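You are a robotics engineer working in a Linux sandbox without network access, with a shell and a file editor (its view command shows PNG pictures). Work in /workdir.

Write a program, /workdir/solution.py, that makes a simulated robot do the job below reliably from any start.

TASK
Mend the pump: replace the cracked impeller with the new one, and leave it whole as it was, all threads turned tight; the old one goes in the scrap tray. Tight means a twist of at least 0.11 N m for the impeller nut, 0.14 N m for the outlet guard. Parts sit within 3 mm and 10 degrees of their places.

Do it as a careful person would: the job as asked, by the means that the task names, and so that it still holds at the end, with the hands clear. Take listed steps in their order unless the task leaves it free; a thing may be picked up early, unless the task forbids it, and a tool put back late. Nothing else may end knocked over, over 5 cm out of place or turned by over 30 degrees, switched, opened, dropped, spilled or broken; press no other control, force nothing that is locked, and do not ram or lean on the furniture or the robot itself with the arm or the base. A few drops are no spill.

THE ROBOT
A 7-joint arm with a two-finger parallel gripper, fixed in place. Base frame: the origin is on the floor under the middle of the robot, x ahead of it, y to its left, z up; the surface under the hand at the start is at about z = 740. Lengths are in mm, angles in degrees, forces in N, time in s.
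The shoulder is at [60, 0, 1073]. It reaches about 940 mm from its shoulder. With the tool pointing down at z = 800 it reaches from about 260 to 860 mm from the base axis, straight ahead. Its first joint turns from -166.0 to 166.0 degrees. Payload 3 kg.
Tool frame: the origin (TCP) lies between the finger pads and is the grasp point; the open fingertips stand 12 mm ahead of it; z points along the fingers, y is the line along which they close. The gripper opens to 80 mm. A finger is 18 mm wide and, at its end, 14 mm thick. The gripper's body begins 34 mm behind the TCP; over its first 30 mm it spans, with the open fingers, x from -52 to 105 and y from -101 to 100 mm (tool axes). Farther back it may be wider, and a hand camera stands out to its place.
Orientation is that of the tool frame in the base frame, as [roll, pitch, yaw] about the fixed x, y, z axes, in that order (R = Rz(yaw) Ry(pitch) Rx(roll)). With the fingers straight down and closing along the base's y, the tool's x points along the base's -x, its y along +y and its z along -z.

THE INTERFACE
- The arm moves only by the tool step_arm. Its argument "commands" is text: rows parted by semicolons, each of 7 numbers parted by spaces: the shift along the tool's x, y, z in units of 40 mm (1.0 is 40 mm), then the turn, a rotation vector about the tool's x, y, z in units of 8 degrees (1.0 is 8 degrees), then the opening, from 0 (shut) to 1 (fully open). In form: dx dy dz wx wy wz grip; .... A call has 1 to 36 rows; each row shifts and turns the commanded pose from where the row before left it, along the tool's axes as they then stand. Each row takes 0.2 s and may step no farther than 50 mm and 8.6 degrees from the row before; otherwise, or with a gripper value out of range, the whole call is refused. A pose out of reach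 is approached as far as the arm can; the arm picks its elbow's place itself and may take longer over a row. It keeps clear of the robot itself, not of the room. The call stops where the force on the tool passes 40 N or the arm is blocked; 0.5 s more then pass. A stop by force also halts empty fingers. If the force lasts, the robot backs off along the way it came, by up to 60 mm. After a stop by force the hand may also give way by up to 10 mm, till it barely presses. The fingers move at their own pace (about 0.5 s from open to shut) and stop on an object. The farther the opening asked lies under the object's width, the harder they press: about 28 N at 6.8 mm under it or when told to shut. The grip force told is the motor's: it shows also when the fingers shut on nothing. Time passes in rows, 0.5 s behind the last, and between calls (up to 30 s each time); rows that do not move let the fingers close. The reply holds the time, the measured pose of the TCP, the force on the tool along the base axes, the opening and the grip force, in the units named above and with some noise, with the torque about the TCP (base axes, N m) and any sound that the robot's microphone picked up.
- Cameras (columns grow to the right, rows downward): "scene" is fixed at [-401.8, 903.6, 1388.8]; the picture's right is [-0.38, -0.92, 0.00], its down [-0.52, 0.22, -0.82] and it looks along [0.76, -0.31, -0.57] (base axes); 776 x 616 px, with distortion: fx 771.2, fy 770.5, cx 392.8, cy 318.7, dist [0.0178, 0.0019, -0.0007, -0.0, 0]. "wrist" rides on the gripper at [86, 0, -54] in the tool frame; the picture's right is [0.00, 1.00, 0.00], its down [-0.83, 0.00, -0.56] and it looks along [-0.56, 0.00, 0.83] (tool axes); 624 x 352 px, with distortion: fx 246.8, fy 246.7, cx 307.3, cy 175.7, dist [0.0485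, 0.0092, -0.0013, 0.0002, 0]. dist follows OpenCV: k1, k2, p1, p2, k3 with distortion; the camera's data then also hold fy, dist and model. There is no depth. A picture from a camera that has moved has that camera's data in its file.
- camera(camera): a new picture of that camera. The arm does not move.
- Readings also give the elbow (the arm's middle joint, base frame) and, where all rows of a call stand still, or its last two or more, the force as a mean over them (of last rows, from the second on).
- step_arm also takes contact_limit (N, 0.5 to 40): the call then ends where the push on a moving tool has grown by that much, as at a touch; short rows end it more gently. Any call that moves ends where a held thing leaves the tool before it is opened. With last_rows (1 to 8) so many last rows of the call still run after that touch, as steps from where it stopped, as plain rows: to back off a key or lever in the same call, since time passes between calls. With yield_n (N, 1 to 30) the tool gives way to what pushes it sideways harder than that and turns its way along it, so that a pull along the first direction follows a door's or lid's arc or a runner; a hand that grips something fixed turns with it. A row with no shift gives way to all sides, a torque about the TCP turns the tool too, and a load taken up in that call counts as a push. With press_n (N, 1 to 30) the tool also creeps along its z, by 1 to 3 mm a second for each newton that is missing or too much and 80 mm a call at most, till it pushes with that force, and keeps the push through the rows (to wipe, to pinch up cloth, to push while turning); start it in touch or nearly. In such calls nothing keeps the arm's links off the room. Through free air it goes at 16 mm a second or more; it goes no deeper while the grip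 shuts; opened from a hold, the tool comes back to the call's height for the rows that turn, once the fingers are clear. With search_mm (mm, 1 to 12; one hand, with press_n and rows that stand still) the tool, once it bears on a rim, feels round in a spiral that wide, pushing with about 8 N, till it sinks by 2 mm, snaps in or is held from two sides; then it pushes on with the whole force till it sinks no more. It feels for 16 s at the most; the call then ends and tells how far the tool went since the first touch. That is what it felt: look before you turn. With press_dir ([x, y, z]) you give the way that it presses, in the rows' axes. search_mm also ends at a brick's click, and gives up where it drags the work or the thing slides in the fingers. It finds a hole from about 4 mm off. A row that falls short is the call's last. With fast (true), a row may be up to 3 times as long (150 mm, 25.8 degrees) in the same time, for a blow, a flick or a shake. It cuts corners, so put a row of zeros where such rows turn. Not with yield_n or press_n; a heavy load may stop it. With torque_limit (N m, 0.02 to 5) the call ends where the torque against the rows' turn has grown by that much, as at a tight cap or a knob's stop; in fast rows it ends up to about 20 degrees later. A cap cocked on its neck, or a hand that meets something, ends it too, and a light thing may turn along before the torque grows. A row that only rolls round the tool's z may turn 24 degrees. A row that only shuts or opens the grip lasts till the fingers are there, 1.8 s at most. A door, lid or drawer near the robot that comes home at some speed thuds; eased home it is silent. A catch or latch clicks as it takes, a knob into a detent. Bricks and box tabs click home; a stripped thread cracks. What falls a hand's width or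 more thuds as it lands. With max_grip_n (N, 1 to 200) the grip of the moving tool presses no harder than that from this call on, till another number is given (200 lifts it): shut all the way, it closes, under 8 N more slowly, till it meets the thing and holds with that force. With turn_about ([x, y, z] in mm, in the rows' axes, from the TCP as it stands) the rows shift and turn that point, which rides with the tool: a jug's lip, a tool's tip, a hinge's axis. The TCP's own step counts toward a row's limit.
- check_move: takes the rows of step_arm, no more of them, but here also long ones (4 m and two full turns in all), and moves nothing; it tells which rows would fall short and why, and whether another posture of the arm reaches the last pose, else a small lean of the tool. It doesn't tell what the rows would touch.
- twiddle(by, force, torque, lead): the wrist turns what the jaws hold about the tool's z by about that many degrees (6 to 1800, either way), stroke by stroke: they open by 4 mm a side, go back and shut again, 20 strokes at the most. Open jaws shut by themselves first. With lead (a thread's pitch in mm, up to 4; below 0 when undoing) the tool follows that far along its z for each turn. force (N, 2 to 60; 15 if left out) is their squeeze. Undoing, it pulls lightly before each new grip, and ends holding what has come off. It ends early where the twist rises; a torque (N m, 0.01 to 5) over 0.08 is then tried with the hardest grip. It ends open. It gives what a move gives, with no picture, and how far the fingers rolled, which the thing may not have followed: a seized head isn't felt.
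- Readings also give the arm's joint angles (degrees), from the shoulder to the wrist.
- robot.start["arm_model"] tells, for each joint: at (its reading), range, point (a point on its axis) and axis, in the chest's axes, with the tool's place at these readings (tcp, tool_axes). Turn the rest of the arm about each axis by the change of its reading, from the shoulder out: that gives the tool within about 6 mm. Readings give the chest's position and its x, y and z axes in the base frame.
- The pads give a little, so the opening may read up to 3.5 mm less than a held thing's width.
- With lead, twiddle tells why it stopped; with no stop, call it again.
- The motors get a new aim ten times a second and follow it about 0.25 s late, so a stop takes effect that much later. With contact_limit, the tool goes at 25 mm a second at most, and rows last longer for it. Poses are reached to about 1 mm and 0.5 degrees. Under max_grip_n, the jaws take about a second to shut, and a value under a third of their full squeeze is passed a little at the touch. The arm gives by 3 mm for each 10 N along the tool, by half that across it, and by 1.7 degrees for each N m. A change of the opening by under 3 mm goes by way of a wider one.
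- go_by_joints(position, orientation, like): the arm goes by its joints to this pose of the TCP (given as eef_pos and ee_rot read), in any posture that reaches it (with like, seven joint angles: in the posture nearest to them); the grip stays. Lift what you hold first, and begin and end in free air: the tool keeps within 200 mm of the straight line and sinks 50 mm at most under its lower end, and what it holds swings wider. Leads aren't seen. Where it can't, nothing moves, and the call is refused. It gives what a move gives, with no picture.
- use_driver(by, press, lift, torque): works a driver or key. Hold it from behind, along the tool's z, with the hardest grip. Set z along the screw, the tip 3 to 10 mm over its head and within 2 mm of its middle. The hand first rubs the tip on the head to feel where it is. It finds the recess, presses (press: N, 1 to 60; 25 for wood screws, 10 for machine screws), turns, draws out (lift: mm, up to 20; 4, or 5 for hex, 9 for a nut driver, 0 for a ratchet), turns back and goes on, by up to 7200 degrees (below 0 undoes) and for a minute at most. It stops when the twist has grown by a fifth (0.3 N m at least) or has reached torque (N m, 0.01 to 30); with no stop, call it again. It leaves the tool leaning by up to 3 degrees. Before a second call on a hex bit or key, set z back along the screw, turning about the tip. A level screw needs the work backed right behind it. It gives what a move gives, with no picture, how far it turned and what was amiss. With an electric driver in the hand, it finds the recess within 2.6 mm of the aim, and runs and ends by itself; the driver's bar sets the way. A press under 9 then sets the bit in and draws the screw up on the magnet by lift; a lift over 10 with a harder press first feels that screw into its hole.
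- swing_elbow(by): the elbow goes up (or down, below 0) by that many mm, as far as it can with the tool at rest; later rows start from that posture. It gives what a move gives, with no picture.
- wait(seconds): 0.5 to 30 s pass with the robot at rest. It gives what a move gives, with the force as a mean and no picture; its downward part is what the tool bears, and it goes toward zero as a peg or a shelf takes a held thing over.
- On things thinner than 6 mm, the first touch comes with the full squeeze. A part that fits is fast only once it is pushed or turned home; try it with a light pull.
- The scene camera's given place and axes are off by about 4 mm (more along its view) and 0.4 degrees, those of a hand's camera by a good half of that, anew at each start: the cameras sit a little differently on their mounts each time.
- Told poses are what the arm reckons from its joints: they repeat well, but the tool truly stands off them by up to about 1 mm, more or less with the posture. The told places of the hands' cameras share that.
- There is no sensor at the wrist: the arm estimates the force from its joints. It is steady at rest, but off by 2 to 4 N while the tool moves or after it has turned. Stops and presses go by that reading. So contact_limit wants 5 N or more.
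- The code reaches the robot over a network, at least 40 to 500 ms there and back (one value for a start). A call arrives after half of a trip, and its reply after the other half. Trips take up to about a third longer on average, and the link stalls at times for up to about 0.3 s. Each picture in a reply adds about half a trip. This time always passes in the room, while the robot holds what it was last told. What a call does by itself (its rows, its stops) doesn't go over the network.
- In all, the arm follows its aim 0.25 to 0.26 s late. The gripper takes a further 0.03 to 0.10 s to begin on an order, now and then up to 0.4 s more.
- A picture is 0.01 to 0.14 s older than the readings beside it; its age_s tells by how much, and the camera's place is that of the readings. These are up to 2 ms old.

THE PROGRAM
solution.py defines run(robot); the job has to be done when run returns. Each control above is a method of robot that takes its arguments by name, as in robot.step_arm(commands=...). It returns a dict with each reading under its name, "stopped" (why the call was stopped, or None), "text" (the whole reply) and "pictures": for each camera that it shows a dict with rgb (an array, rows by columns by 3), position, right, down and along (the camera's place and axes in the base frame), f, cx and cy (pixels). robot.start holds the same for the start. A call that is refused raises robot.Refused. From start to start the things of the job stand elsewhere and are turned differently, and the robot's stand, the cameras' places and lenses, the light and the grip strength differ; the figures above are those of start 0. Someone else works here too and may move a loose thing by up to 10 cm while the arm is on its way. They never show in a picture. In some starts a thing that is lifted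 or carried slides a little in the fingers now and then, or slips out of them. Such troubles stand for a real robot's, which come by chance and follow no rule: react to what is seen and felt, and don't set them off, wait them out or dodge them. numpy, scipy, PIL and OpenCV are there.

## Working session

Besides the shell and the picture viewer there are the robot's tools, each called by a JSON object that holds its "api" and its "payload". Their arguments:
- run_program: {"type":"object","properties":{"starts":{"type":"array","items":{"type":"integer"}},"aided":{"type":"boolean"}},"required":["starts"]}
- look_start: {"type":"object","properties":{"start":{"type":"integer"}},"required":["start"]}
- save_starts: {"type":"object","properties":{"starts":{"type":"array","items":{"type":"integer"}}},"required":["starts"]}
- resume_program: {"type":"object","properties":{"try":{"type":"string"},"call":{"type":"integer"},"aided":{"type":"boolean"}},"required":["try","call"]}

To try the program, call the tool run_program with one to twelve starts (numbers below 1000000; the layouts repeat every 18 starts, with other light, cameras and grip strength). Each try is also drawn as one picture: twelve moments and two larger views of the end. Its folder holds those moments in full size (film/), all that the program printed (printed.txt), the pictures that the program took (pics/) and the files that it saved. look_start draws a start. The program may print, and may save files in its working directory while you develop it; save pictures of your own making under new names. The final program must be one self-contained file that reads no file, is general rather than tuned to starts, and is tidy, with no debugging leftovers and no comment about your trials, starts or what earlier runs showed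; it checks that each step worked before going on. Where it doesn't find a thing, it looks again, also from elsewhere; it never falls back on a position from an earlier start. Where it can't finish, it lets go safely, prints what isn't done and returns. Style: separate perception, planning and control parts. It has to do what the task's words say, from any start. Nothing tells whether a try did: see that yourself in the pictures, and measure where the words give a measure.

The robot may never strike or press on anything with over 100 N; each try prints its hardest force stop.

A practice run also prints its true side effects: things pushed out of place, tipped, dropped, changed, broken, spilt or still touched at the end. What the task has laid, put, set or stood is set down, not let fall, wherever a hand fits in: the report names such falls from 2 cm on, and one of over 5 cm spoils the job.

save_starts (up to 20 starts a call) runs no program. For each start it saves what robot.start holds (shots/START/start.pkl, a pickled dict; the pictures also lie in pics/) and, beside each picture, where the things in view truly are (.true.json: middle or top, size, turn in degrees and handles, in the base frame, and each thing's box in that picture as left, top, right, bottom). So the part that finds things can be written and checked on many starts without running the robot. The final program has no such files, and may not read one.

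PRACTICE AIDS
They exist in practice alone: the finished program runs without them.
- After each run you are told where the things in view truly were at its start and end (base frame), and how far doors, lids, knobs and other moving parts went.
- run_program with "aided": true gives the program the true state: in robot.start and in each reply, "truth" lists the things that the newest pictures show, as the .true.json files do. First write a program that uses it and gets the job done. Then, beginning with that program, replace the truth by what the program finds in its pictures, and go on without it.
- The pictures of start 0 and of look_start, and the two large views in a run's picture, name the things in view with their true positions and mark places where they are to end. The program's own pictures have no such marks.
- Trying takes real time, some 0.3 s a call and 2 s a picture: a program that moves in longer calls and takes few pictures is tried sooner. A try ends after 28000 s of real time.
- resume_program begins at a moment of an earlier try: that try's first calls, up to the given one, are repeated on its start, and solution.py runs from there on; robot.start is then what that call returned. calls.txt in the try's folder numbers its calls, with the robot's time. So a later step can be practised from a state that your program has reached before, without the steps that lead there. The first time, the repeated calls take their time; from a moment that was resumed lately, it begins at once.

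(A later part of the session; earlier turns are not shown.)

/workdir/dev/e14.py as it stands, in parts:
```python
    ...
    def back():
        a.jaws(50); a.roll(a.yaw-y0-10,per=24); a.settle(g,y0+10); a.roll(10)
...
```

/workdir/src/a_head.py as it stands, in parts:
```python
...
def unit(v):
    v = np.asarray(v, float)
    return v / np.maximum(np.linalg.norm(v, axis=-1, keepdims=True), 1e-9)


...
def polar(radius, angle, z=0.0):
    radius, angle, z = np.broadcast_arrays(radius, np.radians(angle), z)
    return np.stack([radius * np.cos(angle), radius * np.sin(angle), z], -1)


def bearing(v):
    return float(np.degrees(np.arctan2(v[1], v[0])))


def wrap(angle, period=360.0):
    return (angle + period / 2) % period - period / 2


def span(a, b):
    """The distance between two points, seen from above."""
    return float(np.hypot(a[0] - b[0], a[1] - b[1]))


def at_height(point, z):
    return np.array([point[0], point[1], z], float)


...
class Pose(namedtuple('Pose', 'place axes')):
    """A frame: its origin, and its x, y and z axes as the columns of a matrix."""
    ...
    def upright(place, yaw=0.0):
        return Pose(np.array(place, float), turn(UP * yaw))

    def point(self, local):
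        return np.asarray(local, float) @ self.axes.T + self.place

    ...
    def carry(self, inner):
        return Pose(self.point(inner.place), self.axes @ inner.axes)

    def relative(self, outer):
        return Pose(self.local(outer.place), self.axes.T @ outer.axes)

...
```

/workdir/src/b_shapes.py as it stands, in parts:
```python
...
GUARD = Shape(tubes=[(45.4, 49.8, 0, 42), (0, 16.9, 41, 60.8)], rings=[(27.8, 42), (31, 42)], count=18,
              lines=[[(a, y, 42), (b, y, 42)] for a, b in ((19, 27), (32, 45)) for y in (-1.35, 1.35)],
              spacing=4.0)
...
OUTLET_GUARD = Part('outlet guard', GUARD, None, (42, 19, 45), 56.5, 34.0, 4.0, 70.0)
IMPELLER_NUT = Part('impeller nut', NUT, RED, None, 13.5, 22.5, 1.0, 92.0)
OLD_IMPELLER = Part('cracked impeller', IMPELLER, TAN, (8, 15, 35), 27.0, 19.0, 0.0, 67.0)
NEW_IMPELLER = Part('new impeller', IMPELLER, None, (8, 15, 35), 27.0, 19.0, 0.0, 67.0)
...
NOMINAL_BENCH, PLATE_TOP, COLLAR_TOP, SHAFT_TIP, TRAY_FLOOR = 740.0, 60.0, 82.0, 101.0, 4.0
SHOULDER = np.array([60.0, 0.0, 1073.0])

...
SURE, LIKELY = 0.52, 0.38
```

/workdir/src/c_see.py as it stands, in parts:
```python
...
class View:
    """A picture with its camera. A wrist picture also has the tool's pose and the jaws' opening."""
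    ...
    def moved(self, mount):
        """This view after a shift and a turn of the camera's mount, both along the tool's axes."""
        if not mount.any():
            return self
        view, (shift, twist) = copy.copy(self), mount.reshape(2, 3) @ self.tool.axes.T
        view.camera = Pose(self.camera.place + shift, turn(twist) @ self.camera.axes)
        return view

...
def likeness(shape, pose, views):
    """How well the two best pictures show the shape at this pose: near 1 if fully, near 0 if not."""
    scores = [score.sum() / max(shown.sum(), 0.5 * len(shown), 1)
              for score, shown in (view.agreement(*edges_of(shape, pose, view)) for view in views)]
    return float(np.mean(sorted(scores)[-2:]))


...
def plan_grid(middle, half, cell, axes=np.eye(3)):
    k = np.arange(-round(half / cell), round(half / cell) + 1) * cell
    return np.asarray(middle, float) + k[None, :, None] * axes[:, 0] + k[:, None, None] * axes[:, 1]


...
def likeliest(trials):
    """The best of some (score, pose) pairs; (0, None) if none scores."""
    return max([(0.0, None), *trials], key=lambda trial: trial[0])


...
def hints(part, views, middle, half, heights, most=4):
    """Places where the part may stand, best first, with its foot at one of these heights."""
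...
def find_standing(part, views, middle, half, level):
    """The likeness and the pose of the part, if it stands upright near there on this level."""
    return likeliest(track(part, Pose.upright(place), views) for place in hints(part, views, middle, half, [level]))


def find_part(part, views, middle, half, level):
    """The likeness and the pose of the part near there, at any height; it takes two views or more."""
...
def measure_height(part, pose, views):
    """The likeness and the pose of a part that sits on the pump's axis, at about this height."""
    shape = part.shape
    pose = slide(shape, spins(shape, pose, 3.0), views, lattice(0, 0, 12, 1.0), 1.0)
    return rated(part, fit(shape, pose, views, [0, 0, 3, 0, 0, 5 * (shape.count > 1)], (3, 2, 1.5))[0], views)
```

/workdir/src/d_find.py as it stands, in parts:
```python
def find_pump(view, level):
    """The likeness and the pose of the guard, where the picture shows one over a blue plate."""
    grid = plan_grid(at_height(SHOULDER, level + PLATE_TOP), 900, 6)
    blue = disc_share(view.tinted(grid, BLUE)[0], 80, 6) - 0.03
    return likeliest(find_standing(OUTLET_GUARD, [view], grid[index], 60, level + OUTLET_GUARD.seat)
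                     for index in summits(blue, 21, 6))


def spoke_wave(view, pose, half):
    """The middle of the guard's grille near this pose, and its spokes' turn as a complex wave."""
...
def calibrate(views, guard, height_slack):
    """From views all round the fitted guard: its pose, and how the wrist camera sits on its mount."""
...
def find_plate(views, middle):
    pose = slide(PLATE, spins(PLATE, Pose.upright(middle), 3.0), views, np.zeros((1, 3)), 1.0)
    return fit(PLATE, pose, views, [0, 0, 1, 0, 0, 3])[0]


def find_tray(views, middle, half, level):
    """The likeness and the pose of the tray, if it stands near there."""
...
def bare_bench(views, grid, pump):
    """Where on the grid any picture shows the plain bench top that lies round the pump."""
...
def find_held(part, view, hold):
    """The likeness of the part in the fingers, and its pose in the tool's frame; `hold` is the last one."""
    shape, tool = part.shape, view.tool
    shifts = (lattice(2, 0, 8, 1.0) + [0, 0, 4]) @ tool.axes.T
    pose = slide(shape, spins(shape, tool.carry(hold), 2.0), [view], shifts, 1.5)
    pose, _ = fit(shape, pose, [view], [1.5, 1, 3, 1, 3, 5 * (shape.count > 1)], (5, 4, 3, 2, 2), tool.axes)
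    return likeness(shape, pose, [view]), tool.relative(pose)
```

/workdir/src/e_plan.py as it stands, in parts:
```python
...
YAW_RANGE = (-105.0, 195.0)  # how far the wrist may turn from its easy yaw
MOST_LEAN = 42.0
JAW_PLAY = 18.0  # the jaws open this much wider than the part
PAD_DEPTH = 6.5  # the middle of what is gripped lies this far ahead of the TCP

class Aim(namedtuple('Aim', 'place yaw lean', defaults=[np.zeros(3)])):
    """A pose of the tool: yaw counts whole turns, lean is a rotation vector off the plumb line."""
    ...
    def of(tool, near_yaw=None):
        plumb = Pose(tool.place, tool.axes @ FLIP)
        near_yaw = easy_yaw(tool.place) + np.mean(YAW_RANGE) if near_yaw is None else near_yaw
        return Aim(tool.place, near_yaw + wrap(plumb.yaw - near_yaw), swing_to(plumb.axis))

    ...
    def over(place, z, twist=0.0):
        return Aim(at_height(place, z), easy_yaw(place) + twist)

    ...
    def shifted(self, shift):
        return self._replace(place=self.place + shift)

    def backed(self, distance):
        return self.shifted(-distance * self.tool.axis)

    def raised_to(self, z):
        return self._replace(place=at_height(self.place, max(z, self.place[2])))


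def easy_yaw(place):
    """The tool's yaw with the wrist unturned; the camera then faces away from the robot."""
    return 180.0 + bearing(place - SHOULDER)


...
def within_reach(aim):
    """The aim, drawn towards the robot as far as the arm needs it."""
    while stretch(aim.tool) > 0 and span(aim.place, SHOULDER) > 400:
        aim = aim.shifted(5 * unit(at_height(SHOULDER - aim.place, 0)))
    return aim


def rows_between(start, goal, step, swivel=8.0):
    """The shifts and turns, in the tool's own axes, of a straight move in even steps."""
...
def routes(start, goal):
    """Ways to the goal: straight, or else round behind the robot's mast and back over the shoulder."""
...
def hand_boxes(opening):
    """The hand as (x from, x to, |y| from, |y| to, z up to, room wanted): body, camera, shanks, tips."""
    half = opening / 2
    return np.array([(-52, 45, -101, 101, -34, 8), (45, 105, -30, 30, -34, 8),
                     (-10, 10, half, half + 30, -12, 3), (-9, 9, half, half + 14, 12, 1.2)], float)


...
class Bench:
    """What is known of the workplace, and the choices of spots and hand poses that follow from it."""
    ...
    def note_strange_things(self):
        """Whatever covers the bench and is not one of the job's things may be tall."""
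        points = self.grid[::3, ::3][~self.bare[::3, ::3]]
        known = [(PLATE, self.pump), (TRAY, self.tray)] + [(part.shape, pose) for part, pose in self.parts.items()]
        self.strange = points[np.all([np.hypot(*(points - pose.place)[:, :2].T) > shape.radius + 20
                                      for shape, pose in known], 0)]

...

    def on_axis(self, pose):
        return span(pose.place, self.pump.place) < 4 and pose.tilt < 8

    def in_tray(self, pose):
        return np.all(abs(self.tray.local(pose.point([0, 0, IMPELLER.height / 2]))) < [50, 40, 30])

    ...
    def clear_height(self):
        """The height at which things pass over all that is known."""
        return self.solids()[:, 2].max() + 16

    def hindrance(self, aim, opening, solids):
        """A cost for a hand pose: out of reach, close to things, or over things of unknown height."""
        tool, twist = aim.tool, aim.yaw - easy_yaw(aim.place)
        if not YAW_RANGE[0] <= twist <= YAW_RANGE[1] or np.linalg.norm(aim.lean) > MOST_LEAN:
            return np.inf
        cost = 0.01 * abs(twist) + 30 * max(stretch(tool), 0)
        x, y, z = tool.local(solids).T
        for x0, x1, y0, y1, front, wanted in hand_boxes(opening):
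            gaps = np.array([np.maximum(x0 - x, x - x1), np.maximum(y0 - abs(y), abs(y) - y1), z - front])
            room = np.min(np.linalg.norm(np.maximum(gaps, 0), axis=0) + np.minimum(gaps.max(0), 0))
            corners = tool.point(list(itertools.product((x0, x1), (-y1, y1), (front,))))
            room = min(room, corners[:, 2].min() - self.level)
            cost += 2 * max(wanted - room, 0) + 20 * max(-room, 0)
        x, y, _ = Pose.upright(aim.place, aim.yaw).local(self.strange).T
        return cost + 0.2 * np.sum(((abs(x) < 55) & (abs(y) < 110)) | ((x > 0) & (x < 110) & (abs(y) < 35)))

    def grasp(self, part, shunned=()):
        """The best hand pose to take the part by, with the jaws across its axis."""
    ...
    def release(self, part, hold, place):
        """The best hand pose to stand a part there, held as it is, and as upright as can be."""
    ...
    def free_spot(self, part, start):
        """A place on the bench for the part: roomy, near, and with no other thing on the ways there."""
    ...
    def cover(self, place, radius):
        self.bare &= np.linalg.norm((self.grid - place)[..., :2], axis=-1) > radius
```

View /tmp/a.png

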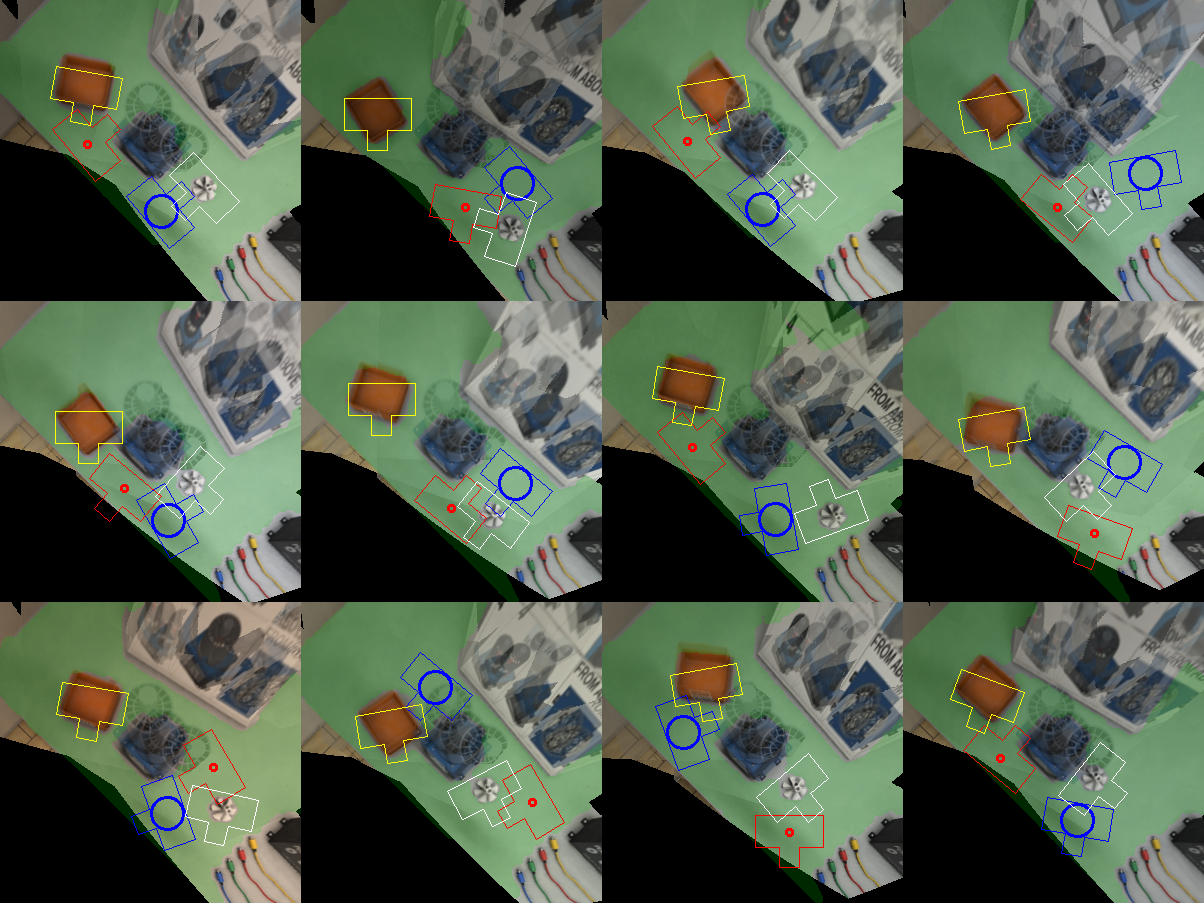

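```bash
cd /workdir; sed -i 's/cost = 0.01 \* abs(twist)/cost = 0.03 * abs(twist)/' src/e_plan.py
cat > src/f_arm.py <<'E'


# ------------------------------------------------------------------------------------------------
# Control
# ------------------------------------------------------------------------------------------------

class Trouble(Exception):
    """A step did not work out."""


class Arm:
    """The robot's arm, jaws and cameras. `part` is what the jaws hold, `hold` its pose in them."""

    def __init__(self, robot):
        self.robot, self.state = robot, robot.start
        self.opening, self.mount = 80.0, np.zeros(6)
        self.part = self.hold = None

    @property
    def tool(self):
        axes = Rotation.from_euler('xyz', self.state['ee_rot'], degrees=True).as_matrix()
        return Pose(np.array(self.state['eef_pos'], float), axes)

    @property
    def aim(self):
        return Aim.of(self.tool, easy_yaw(self.tool.place) - self.state['joint angles'][6])

    @property
    def width(self):
        return self.state['width']

    @property
    def held(self):
        return self.tool.carry(self.hold)

    def commands(self, rows):
        return ';'.join(' '.join(f'{v:.5f}' for v in np.r_[row, self.opening] / [40, 40, 40, 8, 8, 8, 80])
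                        for row in rows)

    def send(self, rows, **options):
        """Runs rows of shifts and turns; tells whether a touch that was asked for ended them."""
        for first in range(0, len(rows), 36):
            self.state = self.robot.step_arm(commands=self.commands(rows[first:first + 36]), **options)
            stopped = self.state['stopped']
            if self.part and (self.width < self.part.width / 2 or 'left the tool' in (stopped or '')):
                raise Trouble(f'the {self.part.name} slipped out of the fingers')
            if stopped and 'contact_limit' not in options:
                raise Trouble(f'the arm stopped: {stopped}')
            if stopped:
                return True
        return False

    def reaches(self, route):
        rows = [row for a, b in zip(route, route[1:]) for row in rows_between(a, b, 400, 90)]
        return 'would fall short' not in self.robot.check_move(commands=self.commands(rows))

    def follow(self, route):
        self.send([row for a, b in zip(route, route[1:]) for row in rows_between(a, b, 30)])

    def move(self, aim, step=35):
        if abs(aim.yaw - self.aim.yaw) > 60 and np.linalg.norm(self.aim.lean) < 2:
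            self.roll(self.aim.yaw - aim.yaw, step=22)
        self.send(rows_between(self.aim, aim, step))

    def settle(self, aim, step=10):
        """Moves to the aim, and trims until the tool stands right on it."""
        for _ in range(5):
            here = self.aim
            if (np.linalg.norm(here.place - aim.place) < 0.5 and abs(here.yaw - aim.yaw) < 0.7
                    and np.linalg.norm(here.lean - aim.lean) < 0.5):
                return
            self.move(aim, step)
        if np.linalg.norm(self.aim.place - aim.place) > 2:
            raise Trouble('the hand does not get to its place')

    def shift(self, shift, step=15):
        self.send(rows_between(self.aim, self.aim.shifted(shift), step))

    def feel(self, shift, force=6.0):
        """Shifts the tool slowly; tells whether it met something on the way."""
        return self.send(rows_between(self.aim, self.aim.shifted(shift), 1.8), contact_limit=force)

    def rise(self, z):
        if self.tool.place[2] < z - 1:
            self.shift(UP * (z - self.tool.place[2]), 20)

    def roll(self, angle, pitch=0.0, step=8):
        """Turns the tool about its axis, following a thread of this pitch; above 0 screws in."""
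        count = int(np.ceil(abs(angle) / step))
        self.send([[0, 0, pitch * angle / 360 / count, 0, 0, angle / count]] * count)

    def open(self, opening):
        self.part = self.hold = None
        self.opening = min(opening, 80.0)
        self.send([np.zeros(6)])

    def shut(self, force=200):
        self.opening = 0.0
        self.send([np.zeros(6)], max_grip_n=force)

    def grip(self, part, pose, force=200):
        """Shuts the jaws on the part that stands at this pose."""
        self.shut(force)
        if abs(self.width - part.width) > 5:
            raise Trouble(f'the jaws missed the {part.name}')
        hold = self.tool.relative(pose)
        self.part, self.hold = part, Pose(hold.place * [1, 0, 1], hold.axes)

    def look(self):
        return View(self.robot.camera(camera='wrist')['pictures']['wrist'], self.tool, self.width, self.mount)

    def overview(self):
        return View(self.robot.camera(camera='scene')['pictures']['scene'])
E
cat > src/g_job.py <<'E'


HIGH_LOOK, LOW_LOOK = 300.0, 200.0  # heights of the TCP over the bench
STROKE = 280.0
TIGHTENING_GRIP = 26.0  # fingers that slip at this grip have passed the torque asked for, and spare the thread
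ATTEMPTS = 7


class Survey:
    """Finds the things of the job, moving the hand's camera to wherever it is needed."""

    def __init__(self, arm):
        self.arm, self.bench = arm, None

    def look_from(self, aim):
        self.arm.rise(aim.place[2])
        self.arm.move(within_reach(aim).raised_to(self.arm.tool.place[2]))
        self.arm.move(within_reach(aim))
        return self.arm.look()

    def leave_start(self, goal):
        arm = self.arm
        route = next((route for route in routes(arm.aim, goal) if arm.reaches(route)), [])
        if len(route) > 2:
            arm.follow(route[:-1])
        arm.state = arm.robot.swing_elbow(by=300)

    def spot_pump(self):
        """The guard's rough pose: from the fixed camera's hint, or else from a sweep over the room."""
        arm, height = self.arm, NOMINAL_BENCH + HIGH_LOOK
        _, hint = likeliest(find_pump(view, NOMINAL_BENCH) for view in (arm.overview(), arm.look()))
        ahead = bearing(arm.tool.place - SHOULDER)
        places = [SHOULDER + polar(520, angle) for angle in sorted(range(-90, 91, 30), key=lambda a: abs(a - ahead))]
        if hint:
            places.insert(0, hint.place - 60 * unit(at_height(hint.place - SHOULDER, 0)))
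        self.leave_start(Aim.over(places[0], height))
        for place in places:
            score, guard = find_pump(self.look_from(Aim.over(place, height)), NOMINAL_BENCH)
            if score > SURE:
                return guard
        raise Trouble('the pump is not to be seen')

    def gauge_pump(self, guard):
        """Finds the pump's axis and calibrates the camera on it; a touch on the knob gives its height."""
        arm, top = self.arm, guard.place[2] + GUARD.height
        views = [self.look_from(Aim.over(guard.place, top + 80))]
        views += [self.look_from(Aim.over(guard.place, top + 40, twist)) for twist in (180, 90, 0, -90)]
        guard, _ = calibrate(views, guard, 10)
        top = guard.place[2] + GUARD.height
        arm.shut()
        arm.settle(Aim.over(guard.place, top + FINGERTIP + 12, -90))
        if not arm.feel(-24 * UP):
            raise Trouble('the outlet guard is not where it was seen')
        foot = arm.tool.place[2] - FINGERTIP - GUARD.height
        arm.rise(top + 40)
        arm.open(80)
        guard, arm.mount = calibrate(views, Pose.upright(at_height(guard.place, foot)), 0)
        views = [view.moved(arm.mount) for view in views]
        if likeness(GUARD, guard, views) < SURE:
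            raise Trouble('the pump cannot be measured')
        level = foot - OUTLET_GUARD.seat
        return Pose(at_height(guard.place, level), find_plate(views, at_height(guard.place, level + PLATE_TOP)).axes)

    def panorama(self, pump, twist=0.0):
        """Pictures from over the pump and from both sides of it."""
        inward = unit(at_height(SHOULDER - pump.place, 0))
        along = pump.axes[:, 0]
        return [self.look_from(Aim.over(pump.place + 90 * inward + side * along, pump.place[2] + HIGH_LOOK, twist))
                for side in (-200, 0, 200)]

    def chart(self):
        pump = self.gauge_pump(self.spot_pump())
        level, grid, views = pump.place[2], plan_grid(pump.place, 450, 3), []
        for twist in (0, 90, -90):
            views += self.panorama(pump, twist)
            tray = find_tray(views, pump.place, 450, level)
            spare = find_standing(NEW_IMPELLER, views, pump.place, 450, level)
            if min(tray[0], spare[0]) > SURE:
                break
        else:
            raise Trouble('the scrap tray or the new impeller is not to be seen')
        bench = self.bench = Bench(pump, grid, bare_bench(views + [self.arm.overview()], grid, pump))
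        bench.tray, bench.parts[NEW_IMPELLER] = tray[1], spare[1]
        bench.note_strange_things()
        bench.parts.update({part: bench.seat(part) for part in (OUTLET_GUARD, IMPELLER_NUT, OLD_IMPELLER)})
        return bench

    def leads(self, part, last):
        """Places to look for the part at: where it was, then wherever wider views hint at it."""
        yield last
        bench = self.bench
        views = self.panorama(bench.pump)
        yield from hints(part, views, bench.pump.place, 450, bench.level + np.array([0, 30, 60, 90]))

    def locate(self, part):
        """The part's pose, seen from two sides at least; the bench keeps note of it."""
        bench = self.bench
        for place in self.leads(part, bench.parts[part].place):
            views = []
            for twist in (0, 90, 180, -90):
                views.append(self.look_from(Aim.over(place, bench.level + LOW_LOOK, twist)))
                if len(views) < 2:
                    continue
                score, pose = find_part(part, views, place, 130, bench.level)
                if score > (SURE if len(views) < 4 else LIKELY):
                    bench.parts[part] = bench.settled(pose)
                    return bench.parts[part]
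        raise Trouble(f'the {part.name} is not to be seen')

    def on_pump(self, part):
        """The pose of a part that should sit on the pump's axis; None if it is not seen there."""
        seat = self.bench.seat(part)
        view = self.look_from(Aim.over(seat.place, seat.place[2] + part.grip + 45, self.arm.aim.yaw - easy_yaw(seat.place)))
        score, pose = measure_height(part, seat, [view])
        return pose if score > SURE else None


class Mechanic:
    """The skills that move the parts; each raises Trouble if what it sees or feels is amiss."""

    def __init__(self, arm, survey):
        self.arm, self.survey, self.bench = arm, survey, survey.bench
        self.shaft_yaw = None

    def lift_clear(self):
        arm, clear = self.arm, self.bench.clear_height()
        lowest = arm.held.point(arm.part.shape.points)[:, 2].min() if arm.part else arm.tool.place[2] - FINGERTIP
        arm.rise(arm.tool.place[2] + clear - lowest)

    def travel(self, aim):
        """Takes the hand to above the aim, over everything on the bench."""
        self.lift_clear()
        self.arm.move(aim.raised_to(self.arm.tool.place[2]), 30)

    def check_hold(self):
        arm = self.arm
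        score, hold = find_held(arm.part, arm.look(), arm.hold)
        if score < LIKELY:
            raise Trouble(f'the {arm.part.name} does not sit well in the fingers')
        arm.hold = hold

    def let_go(self):
        arm = self.arm
        part, self.bench.parts[arm.part] = arm.part, arm.held
        arm.open(part.width + JAW_PLAY)
        arm.shift(-35 * arm.tool.axis)

    def close_in(self, part):
        """Brings the open jaws round the part, following it if it is moved meanwhile."""
        arm, bench, shunned = self.arm, self.bench, []
        for _ in range(6):
            pose, aim = bench.parts[part], bench.grasp(part, shunned)
            self.travel(aim.backed(50))
            arm.open(part.width + JAW_PLAY + 10)
            for distance in (50, 20):
                arm.settle(aim.backed(distance), 15)
                score, seen = track(part, bench.parts[part], [arm.look()])
                if score < LIKELY or span(seen.place, pose.place) > 4:
                    break
                aim, pose = aim.shifted(seen.place - pose.place), seen
                bench.parts[part] = pose
            else:
                arm.open(part.width + JAW_PLAY)
                arm.settle(aim.backed(18))
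                arm.feel(18 * aim.tool.axis, 7)
                if np.linalg.norm(arm.tool.place - aim.place) < 3.5:
                    return
                shunned.append(aim.yaw)
                arm.shift(-25 * aim.tool.axis)
            self.survey.locate(part)
        raise Trouble(f'the hand cannot get at the {part.name}')

    def unscrew(self, part):
        """Undoes the part stroke by stroke, till a light pull takes it off."""
        arm, pose = self.arm, self.bench.parts[part]
        aim = Aim.over(self.bench.pump.place, pose.place[2] + part.grip, YAW_RANGE[0] + 5)
        self.travel(aim.backed(20))
        arm.open(part.width + JAW_PLAY)
        arm.settle(aim.backed(20))
        arm.feel(-20 * UP, 7)
        for stroke in range(14):
            rise = UP * min(stroke * STROKE / 360 * part.pitch, THREAD_LENGTH)
            arm.settle(aim.shifted(rise))
            arm.grip(part, Pose.upright(pose.place + rise))
            arm.roll(-STROKE, part.pitch)
            if not arm.feel(7 * UP, 7):
                return
            arm.open(part.width + JAW_PLAY)
        raise Trouble(f'the {part.name} does not come off')

    def take(self, part):
        """Ends with the part in the hand, straight and lifted clear, wherever and however it lay."""
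        arm, bench = self.arm, self.bench
        for _ in range(4):
            seen = self.survey.on_pump(part) if bench.on_axis(bench.parts[part]) else None
            pose = bench.parts[part] = seen or self.survey.locate(part)
            if part is OLD_IMPELLER and self.shaft_yaw is None:
                self.shaft_yaw = pose.yaw
            if part.pitch and bench.on_axis(pose):
                self.unscrew(part)
            else:
                self.close_in(part)
                arm.grip(part, bench.parts[part])
            del bench.parts[part]
            if arm.feel(-30 * arm.tool.axis, 15):
                raise Trouble(f'the {part.name} catches on something')
            self.lift_clear()
            self.check_hold()
            if arm.hold.tilt > 176:
                return
            self.park(part)
        raise Trouble(f'the {part.name} cannot be stood upright')

    def lower(self, aim):
        """Lowers the held part till it bears on something; gives its height over where it should end."""
        arm = self.arm
        arm.settle(aim.shifted(18 * UP), 15)
        if not arm.feel(-26 * UP):
            raise Trouble(f'nothing bears the {arm.part.name}')
        return arm.tool.place[2] - aim.place[2]

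    def park(self, part):
        arm, bench = self.arm, self.bench
        for _ in range(3):
            spot = bench.free_spot(part, arm.tool.place)
            self.travel(bench.release(part, arm.hold, spot))
            if self.lower(bench.release(part, arm.hold, spot)) < 13:
                return self.let_go()
            bench.cover(spot, part.shape.radius)
        raise Trouble(f'there is no room for the {part.name}')

    def scrap(self, part):
        arm, bench = self.arm, self.bench
        for _ in range(4):
            aim = bench.release(part, arm.hold, bench.tray.place + UP * TRAY_FLOOR)
            self.travel(aim)
            score, tray = find_tray([arm.look()], bench.tray.place, 130, bench.level)
            if score < LIKELY:
                score, tray = find_tray(self.survey.panorama(bench.pump), bench.pump.place, 450, bench.level)
            if score < LIKELY:
                raise Trouble('the scrap tray is not to be seen')
            moved, bench.tray = span(tray.place, bench.tray.place) > 8, tray
            if not moved:
                break
        if self.lower(aim) > 13:
            raise Trouble(f'the {part.name} does not go into the tray')
        self.let_go()
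        if not bench.in_tray(self.survey.locate(part)):
            raise Trouble(f'the {part.name} is not in the tray')

    def present(self, part, twist):
        """Holds the part just over the pump's axis; gives the hand's aim for it when it is seated."""
        arm = self.arm
        self.travel(Aim.over(self.bench.pump.place, 0, twist))
        self.check_hold()
        yaw = arm.aim.yaw + (0 if part.pitch else wrap(self.shaft_yaw - arm.held.yaw, 360 / part.shape.count))
        aim = Aim(np.zeros(3), yaw)
        middle = aim.tool.point(arm.hold.place)
        aim = aim.shifted(self.bench.seat(part).place - middle)
        arm.settle(aim.raised_to(arm.tool.place[2]))
        return aim

    def check_seated(self, part):
        pose = self.survey.on_pump(part)
        if pose is None or pose.place[2] > self.bench.seat(part).place[2] + 2:
            raise Trouble(f'the {part.name} is not down on its seat')
        self.bench.parts[part] = pose

    def slide_on(self, part):
        arm = self.arm
        aim = self.present(part, 0)
        arm.feel(UP * (aim.place[2] - 6 - arm.tool.place[2]), 7)
        if arm.tool.place[2] > aim.place[2] + 4:
            raise Trouble(f'the {part.name} does not go onto the shaft')
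        self.let_go()
        self.check_seated(part)

    def stands_fast(self, part):
        """Turns on a little, and tells whether the fingers slip round the part instead of turning it."""
        arm = self.arm
        if part.spokes:
            before = spoke_wave(arm.look(), arm.held, 2)[1]
            arm.roll(180 / part.shape.count)
            return abs(np.angle(spoke_wave(arm.look(), arm.held, 2)[1] / before, deg=True)) < 50
        widths = []
        for _ in range(6):
            arm.roll(6)
            widths.append(arm.width)
        return np.ptp(widths) > 0.35

    def screw_on(self, part):
        arm = self.arm
        aim = self.present(part, YAW_RANGE[1] - 5)
        arm.shut(TIGHTENING_GRIP)
        gap = self.lower(aim) - 0.7
        if gap > THREAD_LENGTH + 3:
            raise Trouble(f'the {part.name} does not find its thread')
        arm.shift(-0.7 * UP)
        seat, stalls = self.bench.seat(part), 0
        aim = Aim(seat.place + UP * part.grip, aim.yaw)
        for _ in range(14):
            arm.roll(STROKE - 36, part.pitch if gap > 0.5 else 0.0)
            stalls = stalls + 1 if self.stands_fast(part) else 0
            if stalls == 2:
                self.let_go()
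                return self.check_seated(part)
            gap = max(gap - STROKE / 360 * part.pitch, 0)
            self.bench.parts[part] = Pose.upright(seat.place + UP * gap)
            arm.open(part.width + JAW_PLAY)
            arm.settle(aim.shifted(UP * gap))
            arm.grip(part, self.bench.parts[part], TIGHTENING_GRIP)
        raise Trouble(f'the {part.name} does not get tight')

    def free_hand(self):
        """After trouble: sets down what is still held, and draws the open hand back."""
        arm, bench = self.arm, self.bench
        part = arm.part
        if part and arm.width > part.width / 2:
            try:
                if not arm.feel(20 * UP, 10):
                    return self.park(part)
            except Trouble as trouble:
                print(f'{trouble}')
        if arm.part:
            bench.parts[part] = arm.held
        arm.open(max(arm.width, part.width if part else 0) + JAW_PLAY)
        self.lift_clear()

    def shift_part(self, part, deliver):
        for _ in range(ATTEMPTS):
            try:
                self.take(part)
                return deliver(self, part)
            except Trouble as trouble:
                print(f'{trouble}; trying again')
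                self.free_hand()
        raise Trouble(f'too much trouble with the {part.name}')


STEPS = [('take the outlet guard off', OUTLET_GUARD, Mechanic.park),
         ('take the impeller nut off', IMPELLER_NUT, Mechanic.park),
         ('put the cracked impeller in the scrap tray', OLD_IMPELLER, Mechanic.scrap),
         ('fit the new impeller', NEW_IMPELLER, Mechanic.slide_on),
         ('screw the impeller nut tight', IMPELLER_NUT, Mechanic.screw_on),
         ('screw the outlet guard tight', OUTLET_GUARD, Mechanic.screw_on)]


def run(robot):
    arm, left = Arm(robot), list(STEPS)
    try:
        survey = Survey(arm)
        bench = survey.chart()
        mechanic = Mechanic(arm, survey)
        while left:
            mechanic.shift_part(*left[0][1:])
            left.pop(0)
        arm.rise(bench.level + LOW_LOOK)
        print('The pump is mended.')
    except (Trouble, robot.Refused) as trouble:
        arm.open(80)
        print(f'Stopped: {trouble}. Not done: ' + '; '.join(words for words, _, _ in left) + '.')
E
python3 - <<'E'
s=open('/workdir/src/e_plan.py').read()
s=s.replace('''    def on_axis(self, pose):''','''    def settled(self, pose):
        """A seen pose, made plumb and put down on the bench where it is all but that."""
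        if pose.tilt > 6:
            return pose
        z = self.level if pose.place[2] < self.level + 2.5 else pose.place[2]
        return Pose.upright(at_height(pose.place, z), pose.yaw)

    def on_axis(self, pose):''')
s=s.replace("MOST_LEAN = 42.0\n","MOST_LEAN = 42.0\nFINGERTIP = 12.0  # the fingertips stand this far ahead of the TCP\n").replace("half + 14, 12, 1.2)","half + 14, FINGERTIP, 1.2)")
open('/workdir/src/e_plan.py','w').write(s)
s=open('/workdir/src/b_shapes.py').read()
s=s.replace("SHOULDER = np","THREAD_LENGTH = 7.0\nSHOULDER = np")
open('/workdir/src/b_shapes.py','w').write(s)
E
cat > dev/wrap.py <<'E'


# ---- development harness (not part of the final file) ----
import pickle, time, traceback, io, contextlib, builtins
np.set_printoptions(suppress=True, linewidth=200, precision=1)
_LOG = []; _T = {}; _ARM = [None]; _N = [0]; _SAVE = True
def _log(*a): _LOG.append(f"{_ARM[0].state['t']:7.1f} " + ' '.join(str(x) for x in a))
def print(*a): _log('PRINT', *a); builtins.print(f"{_ARM[0].state['t']:.0f}", *a)
def _note(r):
    for x in r.get('truth') or []:
        if 'centre' in x: _T[x['name']] = x
def _tr(name):
    x = _T.get(name); return '' if not x else f"TRUE {x['centre'][:2]} {x['foot_top_z']} yaw {x['yaw']} tilt {x['tilt']}"
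def _fmt(x):
    if isinstance(x, Pose): return f'<{x.place} tilt {x.tilt:.0f} yaw {x.yaw:.0f}>'
    if isinstance(x, Aim): return f'<{x.place} tw {x.yaw - easy_yaw(x.place):.0f} lean {np.linalg.norm(x.lean):.0f}>'
    if isinstance(x, Part): return x.name
    if isinstance(x, tuple): return '(' + ' '.join(_fmt(y) for y in x) + ')'
    if isinstance(x, float): return f'{x:.2f}'
    if isinstance(x, (np.ndarray, int, bool, np.bool_, str, type(None))): return str(x)
    return ''
def _spy(owner, name, quiet=False):
    f = owner[name] if isinstance(owner, dict) else getattr(owner, name)
    def g(*a, **k):
        t0 = time.time()
        if quiet: _log('>', name, *[_fmt(x) for x in a[1:]])
        r = f(*a, **k); part = next((x for x in a if isinstance(x, Part)), None); arm = _ARM[0]
        if not quiet: _log(name, part.name if part else '', _fmt(r), f'#{_N[0]-1} {time.time()-t0:.1f}s', f'w{arm.width} z{arm.tool.place[2]}', _tr(part.name) if part else '')
        return r
    if isinstance(owner, dict): owner[name] = g
    else: setattr(owner, name, g)
class _Robot:
    def __init__(s, r): s.r = r; s.start = r.start; s.Refused = r.Refused; s.n = 0; _note(r.start)
    def __getattr__(s, name):
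        def g(**k):
            r = getattr(s.r, name)(**k); _note(r); s.n += 1
            if any('out of reach' in q for q in r): _log('OUT OF REACH', r.get('eef_pos'))
            for q in r:
                if 'sound' in q or 'hear' in q: _log('SOUND', r[q])
            if name == 'camera':
                arm = _ARM[0]; d = dict(r['pictures'][k['camera']])
                d.update(eef_pos=arm.state['eef_pos'], ee_rot=arm.state['ee_rot'], width=arm.width, truth=r.get('truth'), mount=arm.mount, holding=arm.part and arm.part.name, hold=arm.hold and tuple(arm.hold), call=s.n)
                d['rgb'] = cv2.imencode('.jpg', np.asarray(d['rgb']), [1, 97, cv2.IMWRITE_JPEG_SAMPLING_FACTOR, cv2.IMWRITE_JPEG_SAMPLING_FACTOR_444])[1]
                if _SAVE: pickle.dump(d, open(f'{_N[0]:03d}_v.pkl', 'wb'))
                _N[0] += 1
            return r
        return g
for _n in ('find_pump', 'calibrate', 'find_tray', 'find_part', 'measure_height', 'find_held'): _spy(globals(), _n)
for _n in ('grasp', 'release', 'free_spot'): _spy(Bench, _n)
for _n in ('feel', 'grip'): _spy(Arm, _n)
for _n in ('gauge_pump', 'locate'): _spy(Survey, _n)
for _n in ('lower', 'stands_fast', 'present'): _spy(Mechanic, _n)
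for _n in ('take', 'free_hand', 'let_go', 'close_in'): _spy(Mechanic, _n, True)
_track = track
def track(part, pose, views, *a):
    r = _track(part, pose, views, *a)
    if traceback.extract_stack()[-2].name != '<genexpr>': _log('track', part.name, _fmt(r), f'#{_N[0]-1}', _tr(part.name))
    return r
_init = Arm.__init__
def _arm_init(s, r): _init(s, r); _ARM[0] = s
Arm.__init__ = _arm_init
_run = run
def run(robot):
    try: _run(_Robot(robot))
    except Exception: builtins.print(traceback.format_exc()[-900:]); _LOG.append(traceback.format_exc())
    open('log.txt', 'w').write('\n'.join(_LOG) + '\n')
E
cat > dev/build.sh <<'E'
#!/bin/bash
# build.sh [dev|final] [extra files inserted before the harness]
cd /workdir; m=$1; shift
if [ "$m" = final ]; then cat src/[a-g]_*.py > solution.py; else cat src/[a-g]_*.py "$@" dev/wrap.py > solution.py; fi
python3 -c "import solution" && wc -l solution.py; rm -rf __pycache__
E
chmod +x dev/build.sh; dev/build.sh dev; df -h /workdir | tail -1; du -sh runs
```

```text
1295 solution.py
/dev/vda        252G  3.5G   78G   5% /
1.9G	runs
```

{"api": "run_program", "payload": {"starts": [0], "aided": true}}

```text
start 0: the program ran to its end; ended at 751 s after 522 calls; force stops 0; side effects: none; picture: runs/026_start0/film.png
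truly, at the start (base frame, mm): new impeller middle [458.0, 517.0, 752.0], turned -13.0 degrees; impeller nut middle [290.0, 643.0, 839.0], turned -45.0 degrees; outlet guard middle [290.0, 643.0, 840.0], turned -45.0 degrees; cracked impeller middle [290.0, 643.0, 819.0], turned -45.0 degrees; scrap tray top [159.0, 834.0, 744.0], turned -44.0 degrees; blue plug middle [493.0, 272.0, 747.0], turned 17.0 degrees; green plug middle [526.0, 304.0, 747.0], turned 17.0 degrees; red plug middle [558.0, 337.0, 747.0], turned 17.0 degrees; yellow plug middle [591.0, 369.0, 747.0], turned 17.0 degrees
truly, at the end (base frame, mm): new impeller middle [290.0, 644.0, 819.0], turned 15.0 degrees; impeller nut middle [290.0, 643.0, 839.0], turned 62.0 degrees; outlet guard middle [290.0, 643.0, 840.0], turned 91.0 degrees; cracked impeller middle [159.0, 832.0, 756.0], turned 149.0 degrees; scrap tray top [159.0, 834.0, 744.0], turned -44.0 degrees; pump unit leaflet middle [487.0, 783.0, 873.0], turned -51.0 degrees; scrap tray middle [159.0, 834.0, 755.0], turned -44.0 degrees
632 the outlet guard slipped out of the fingers; trying again
751 The pump is mended.
```

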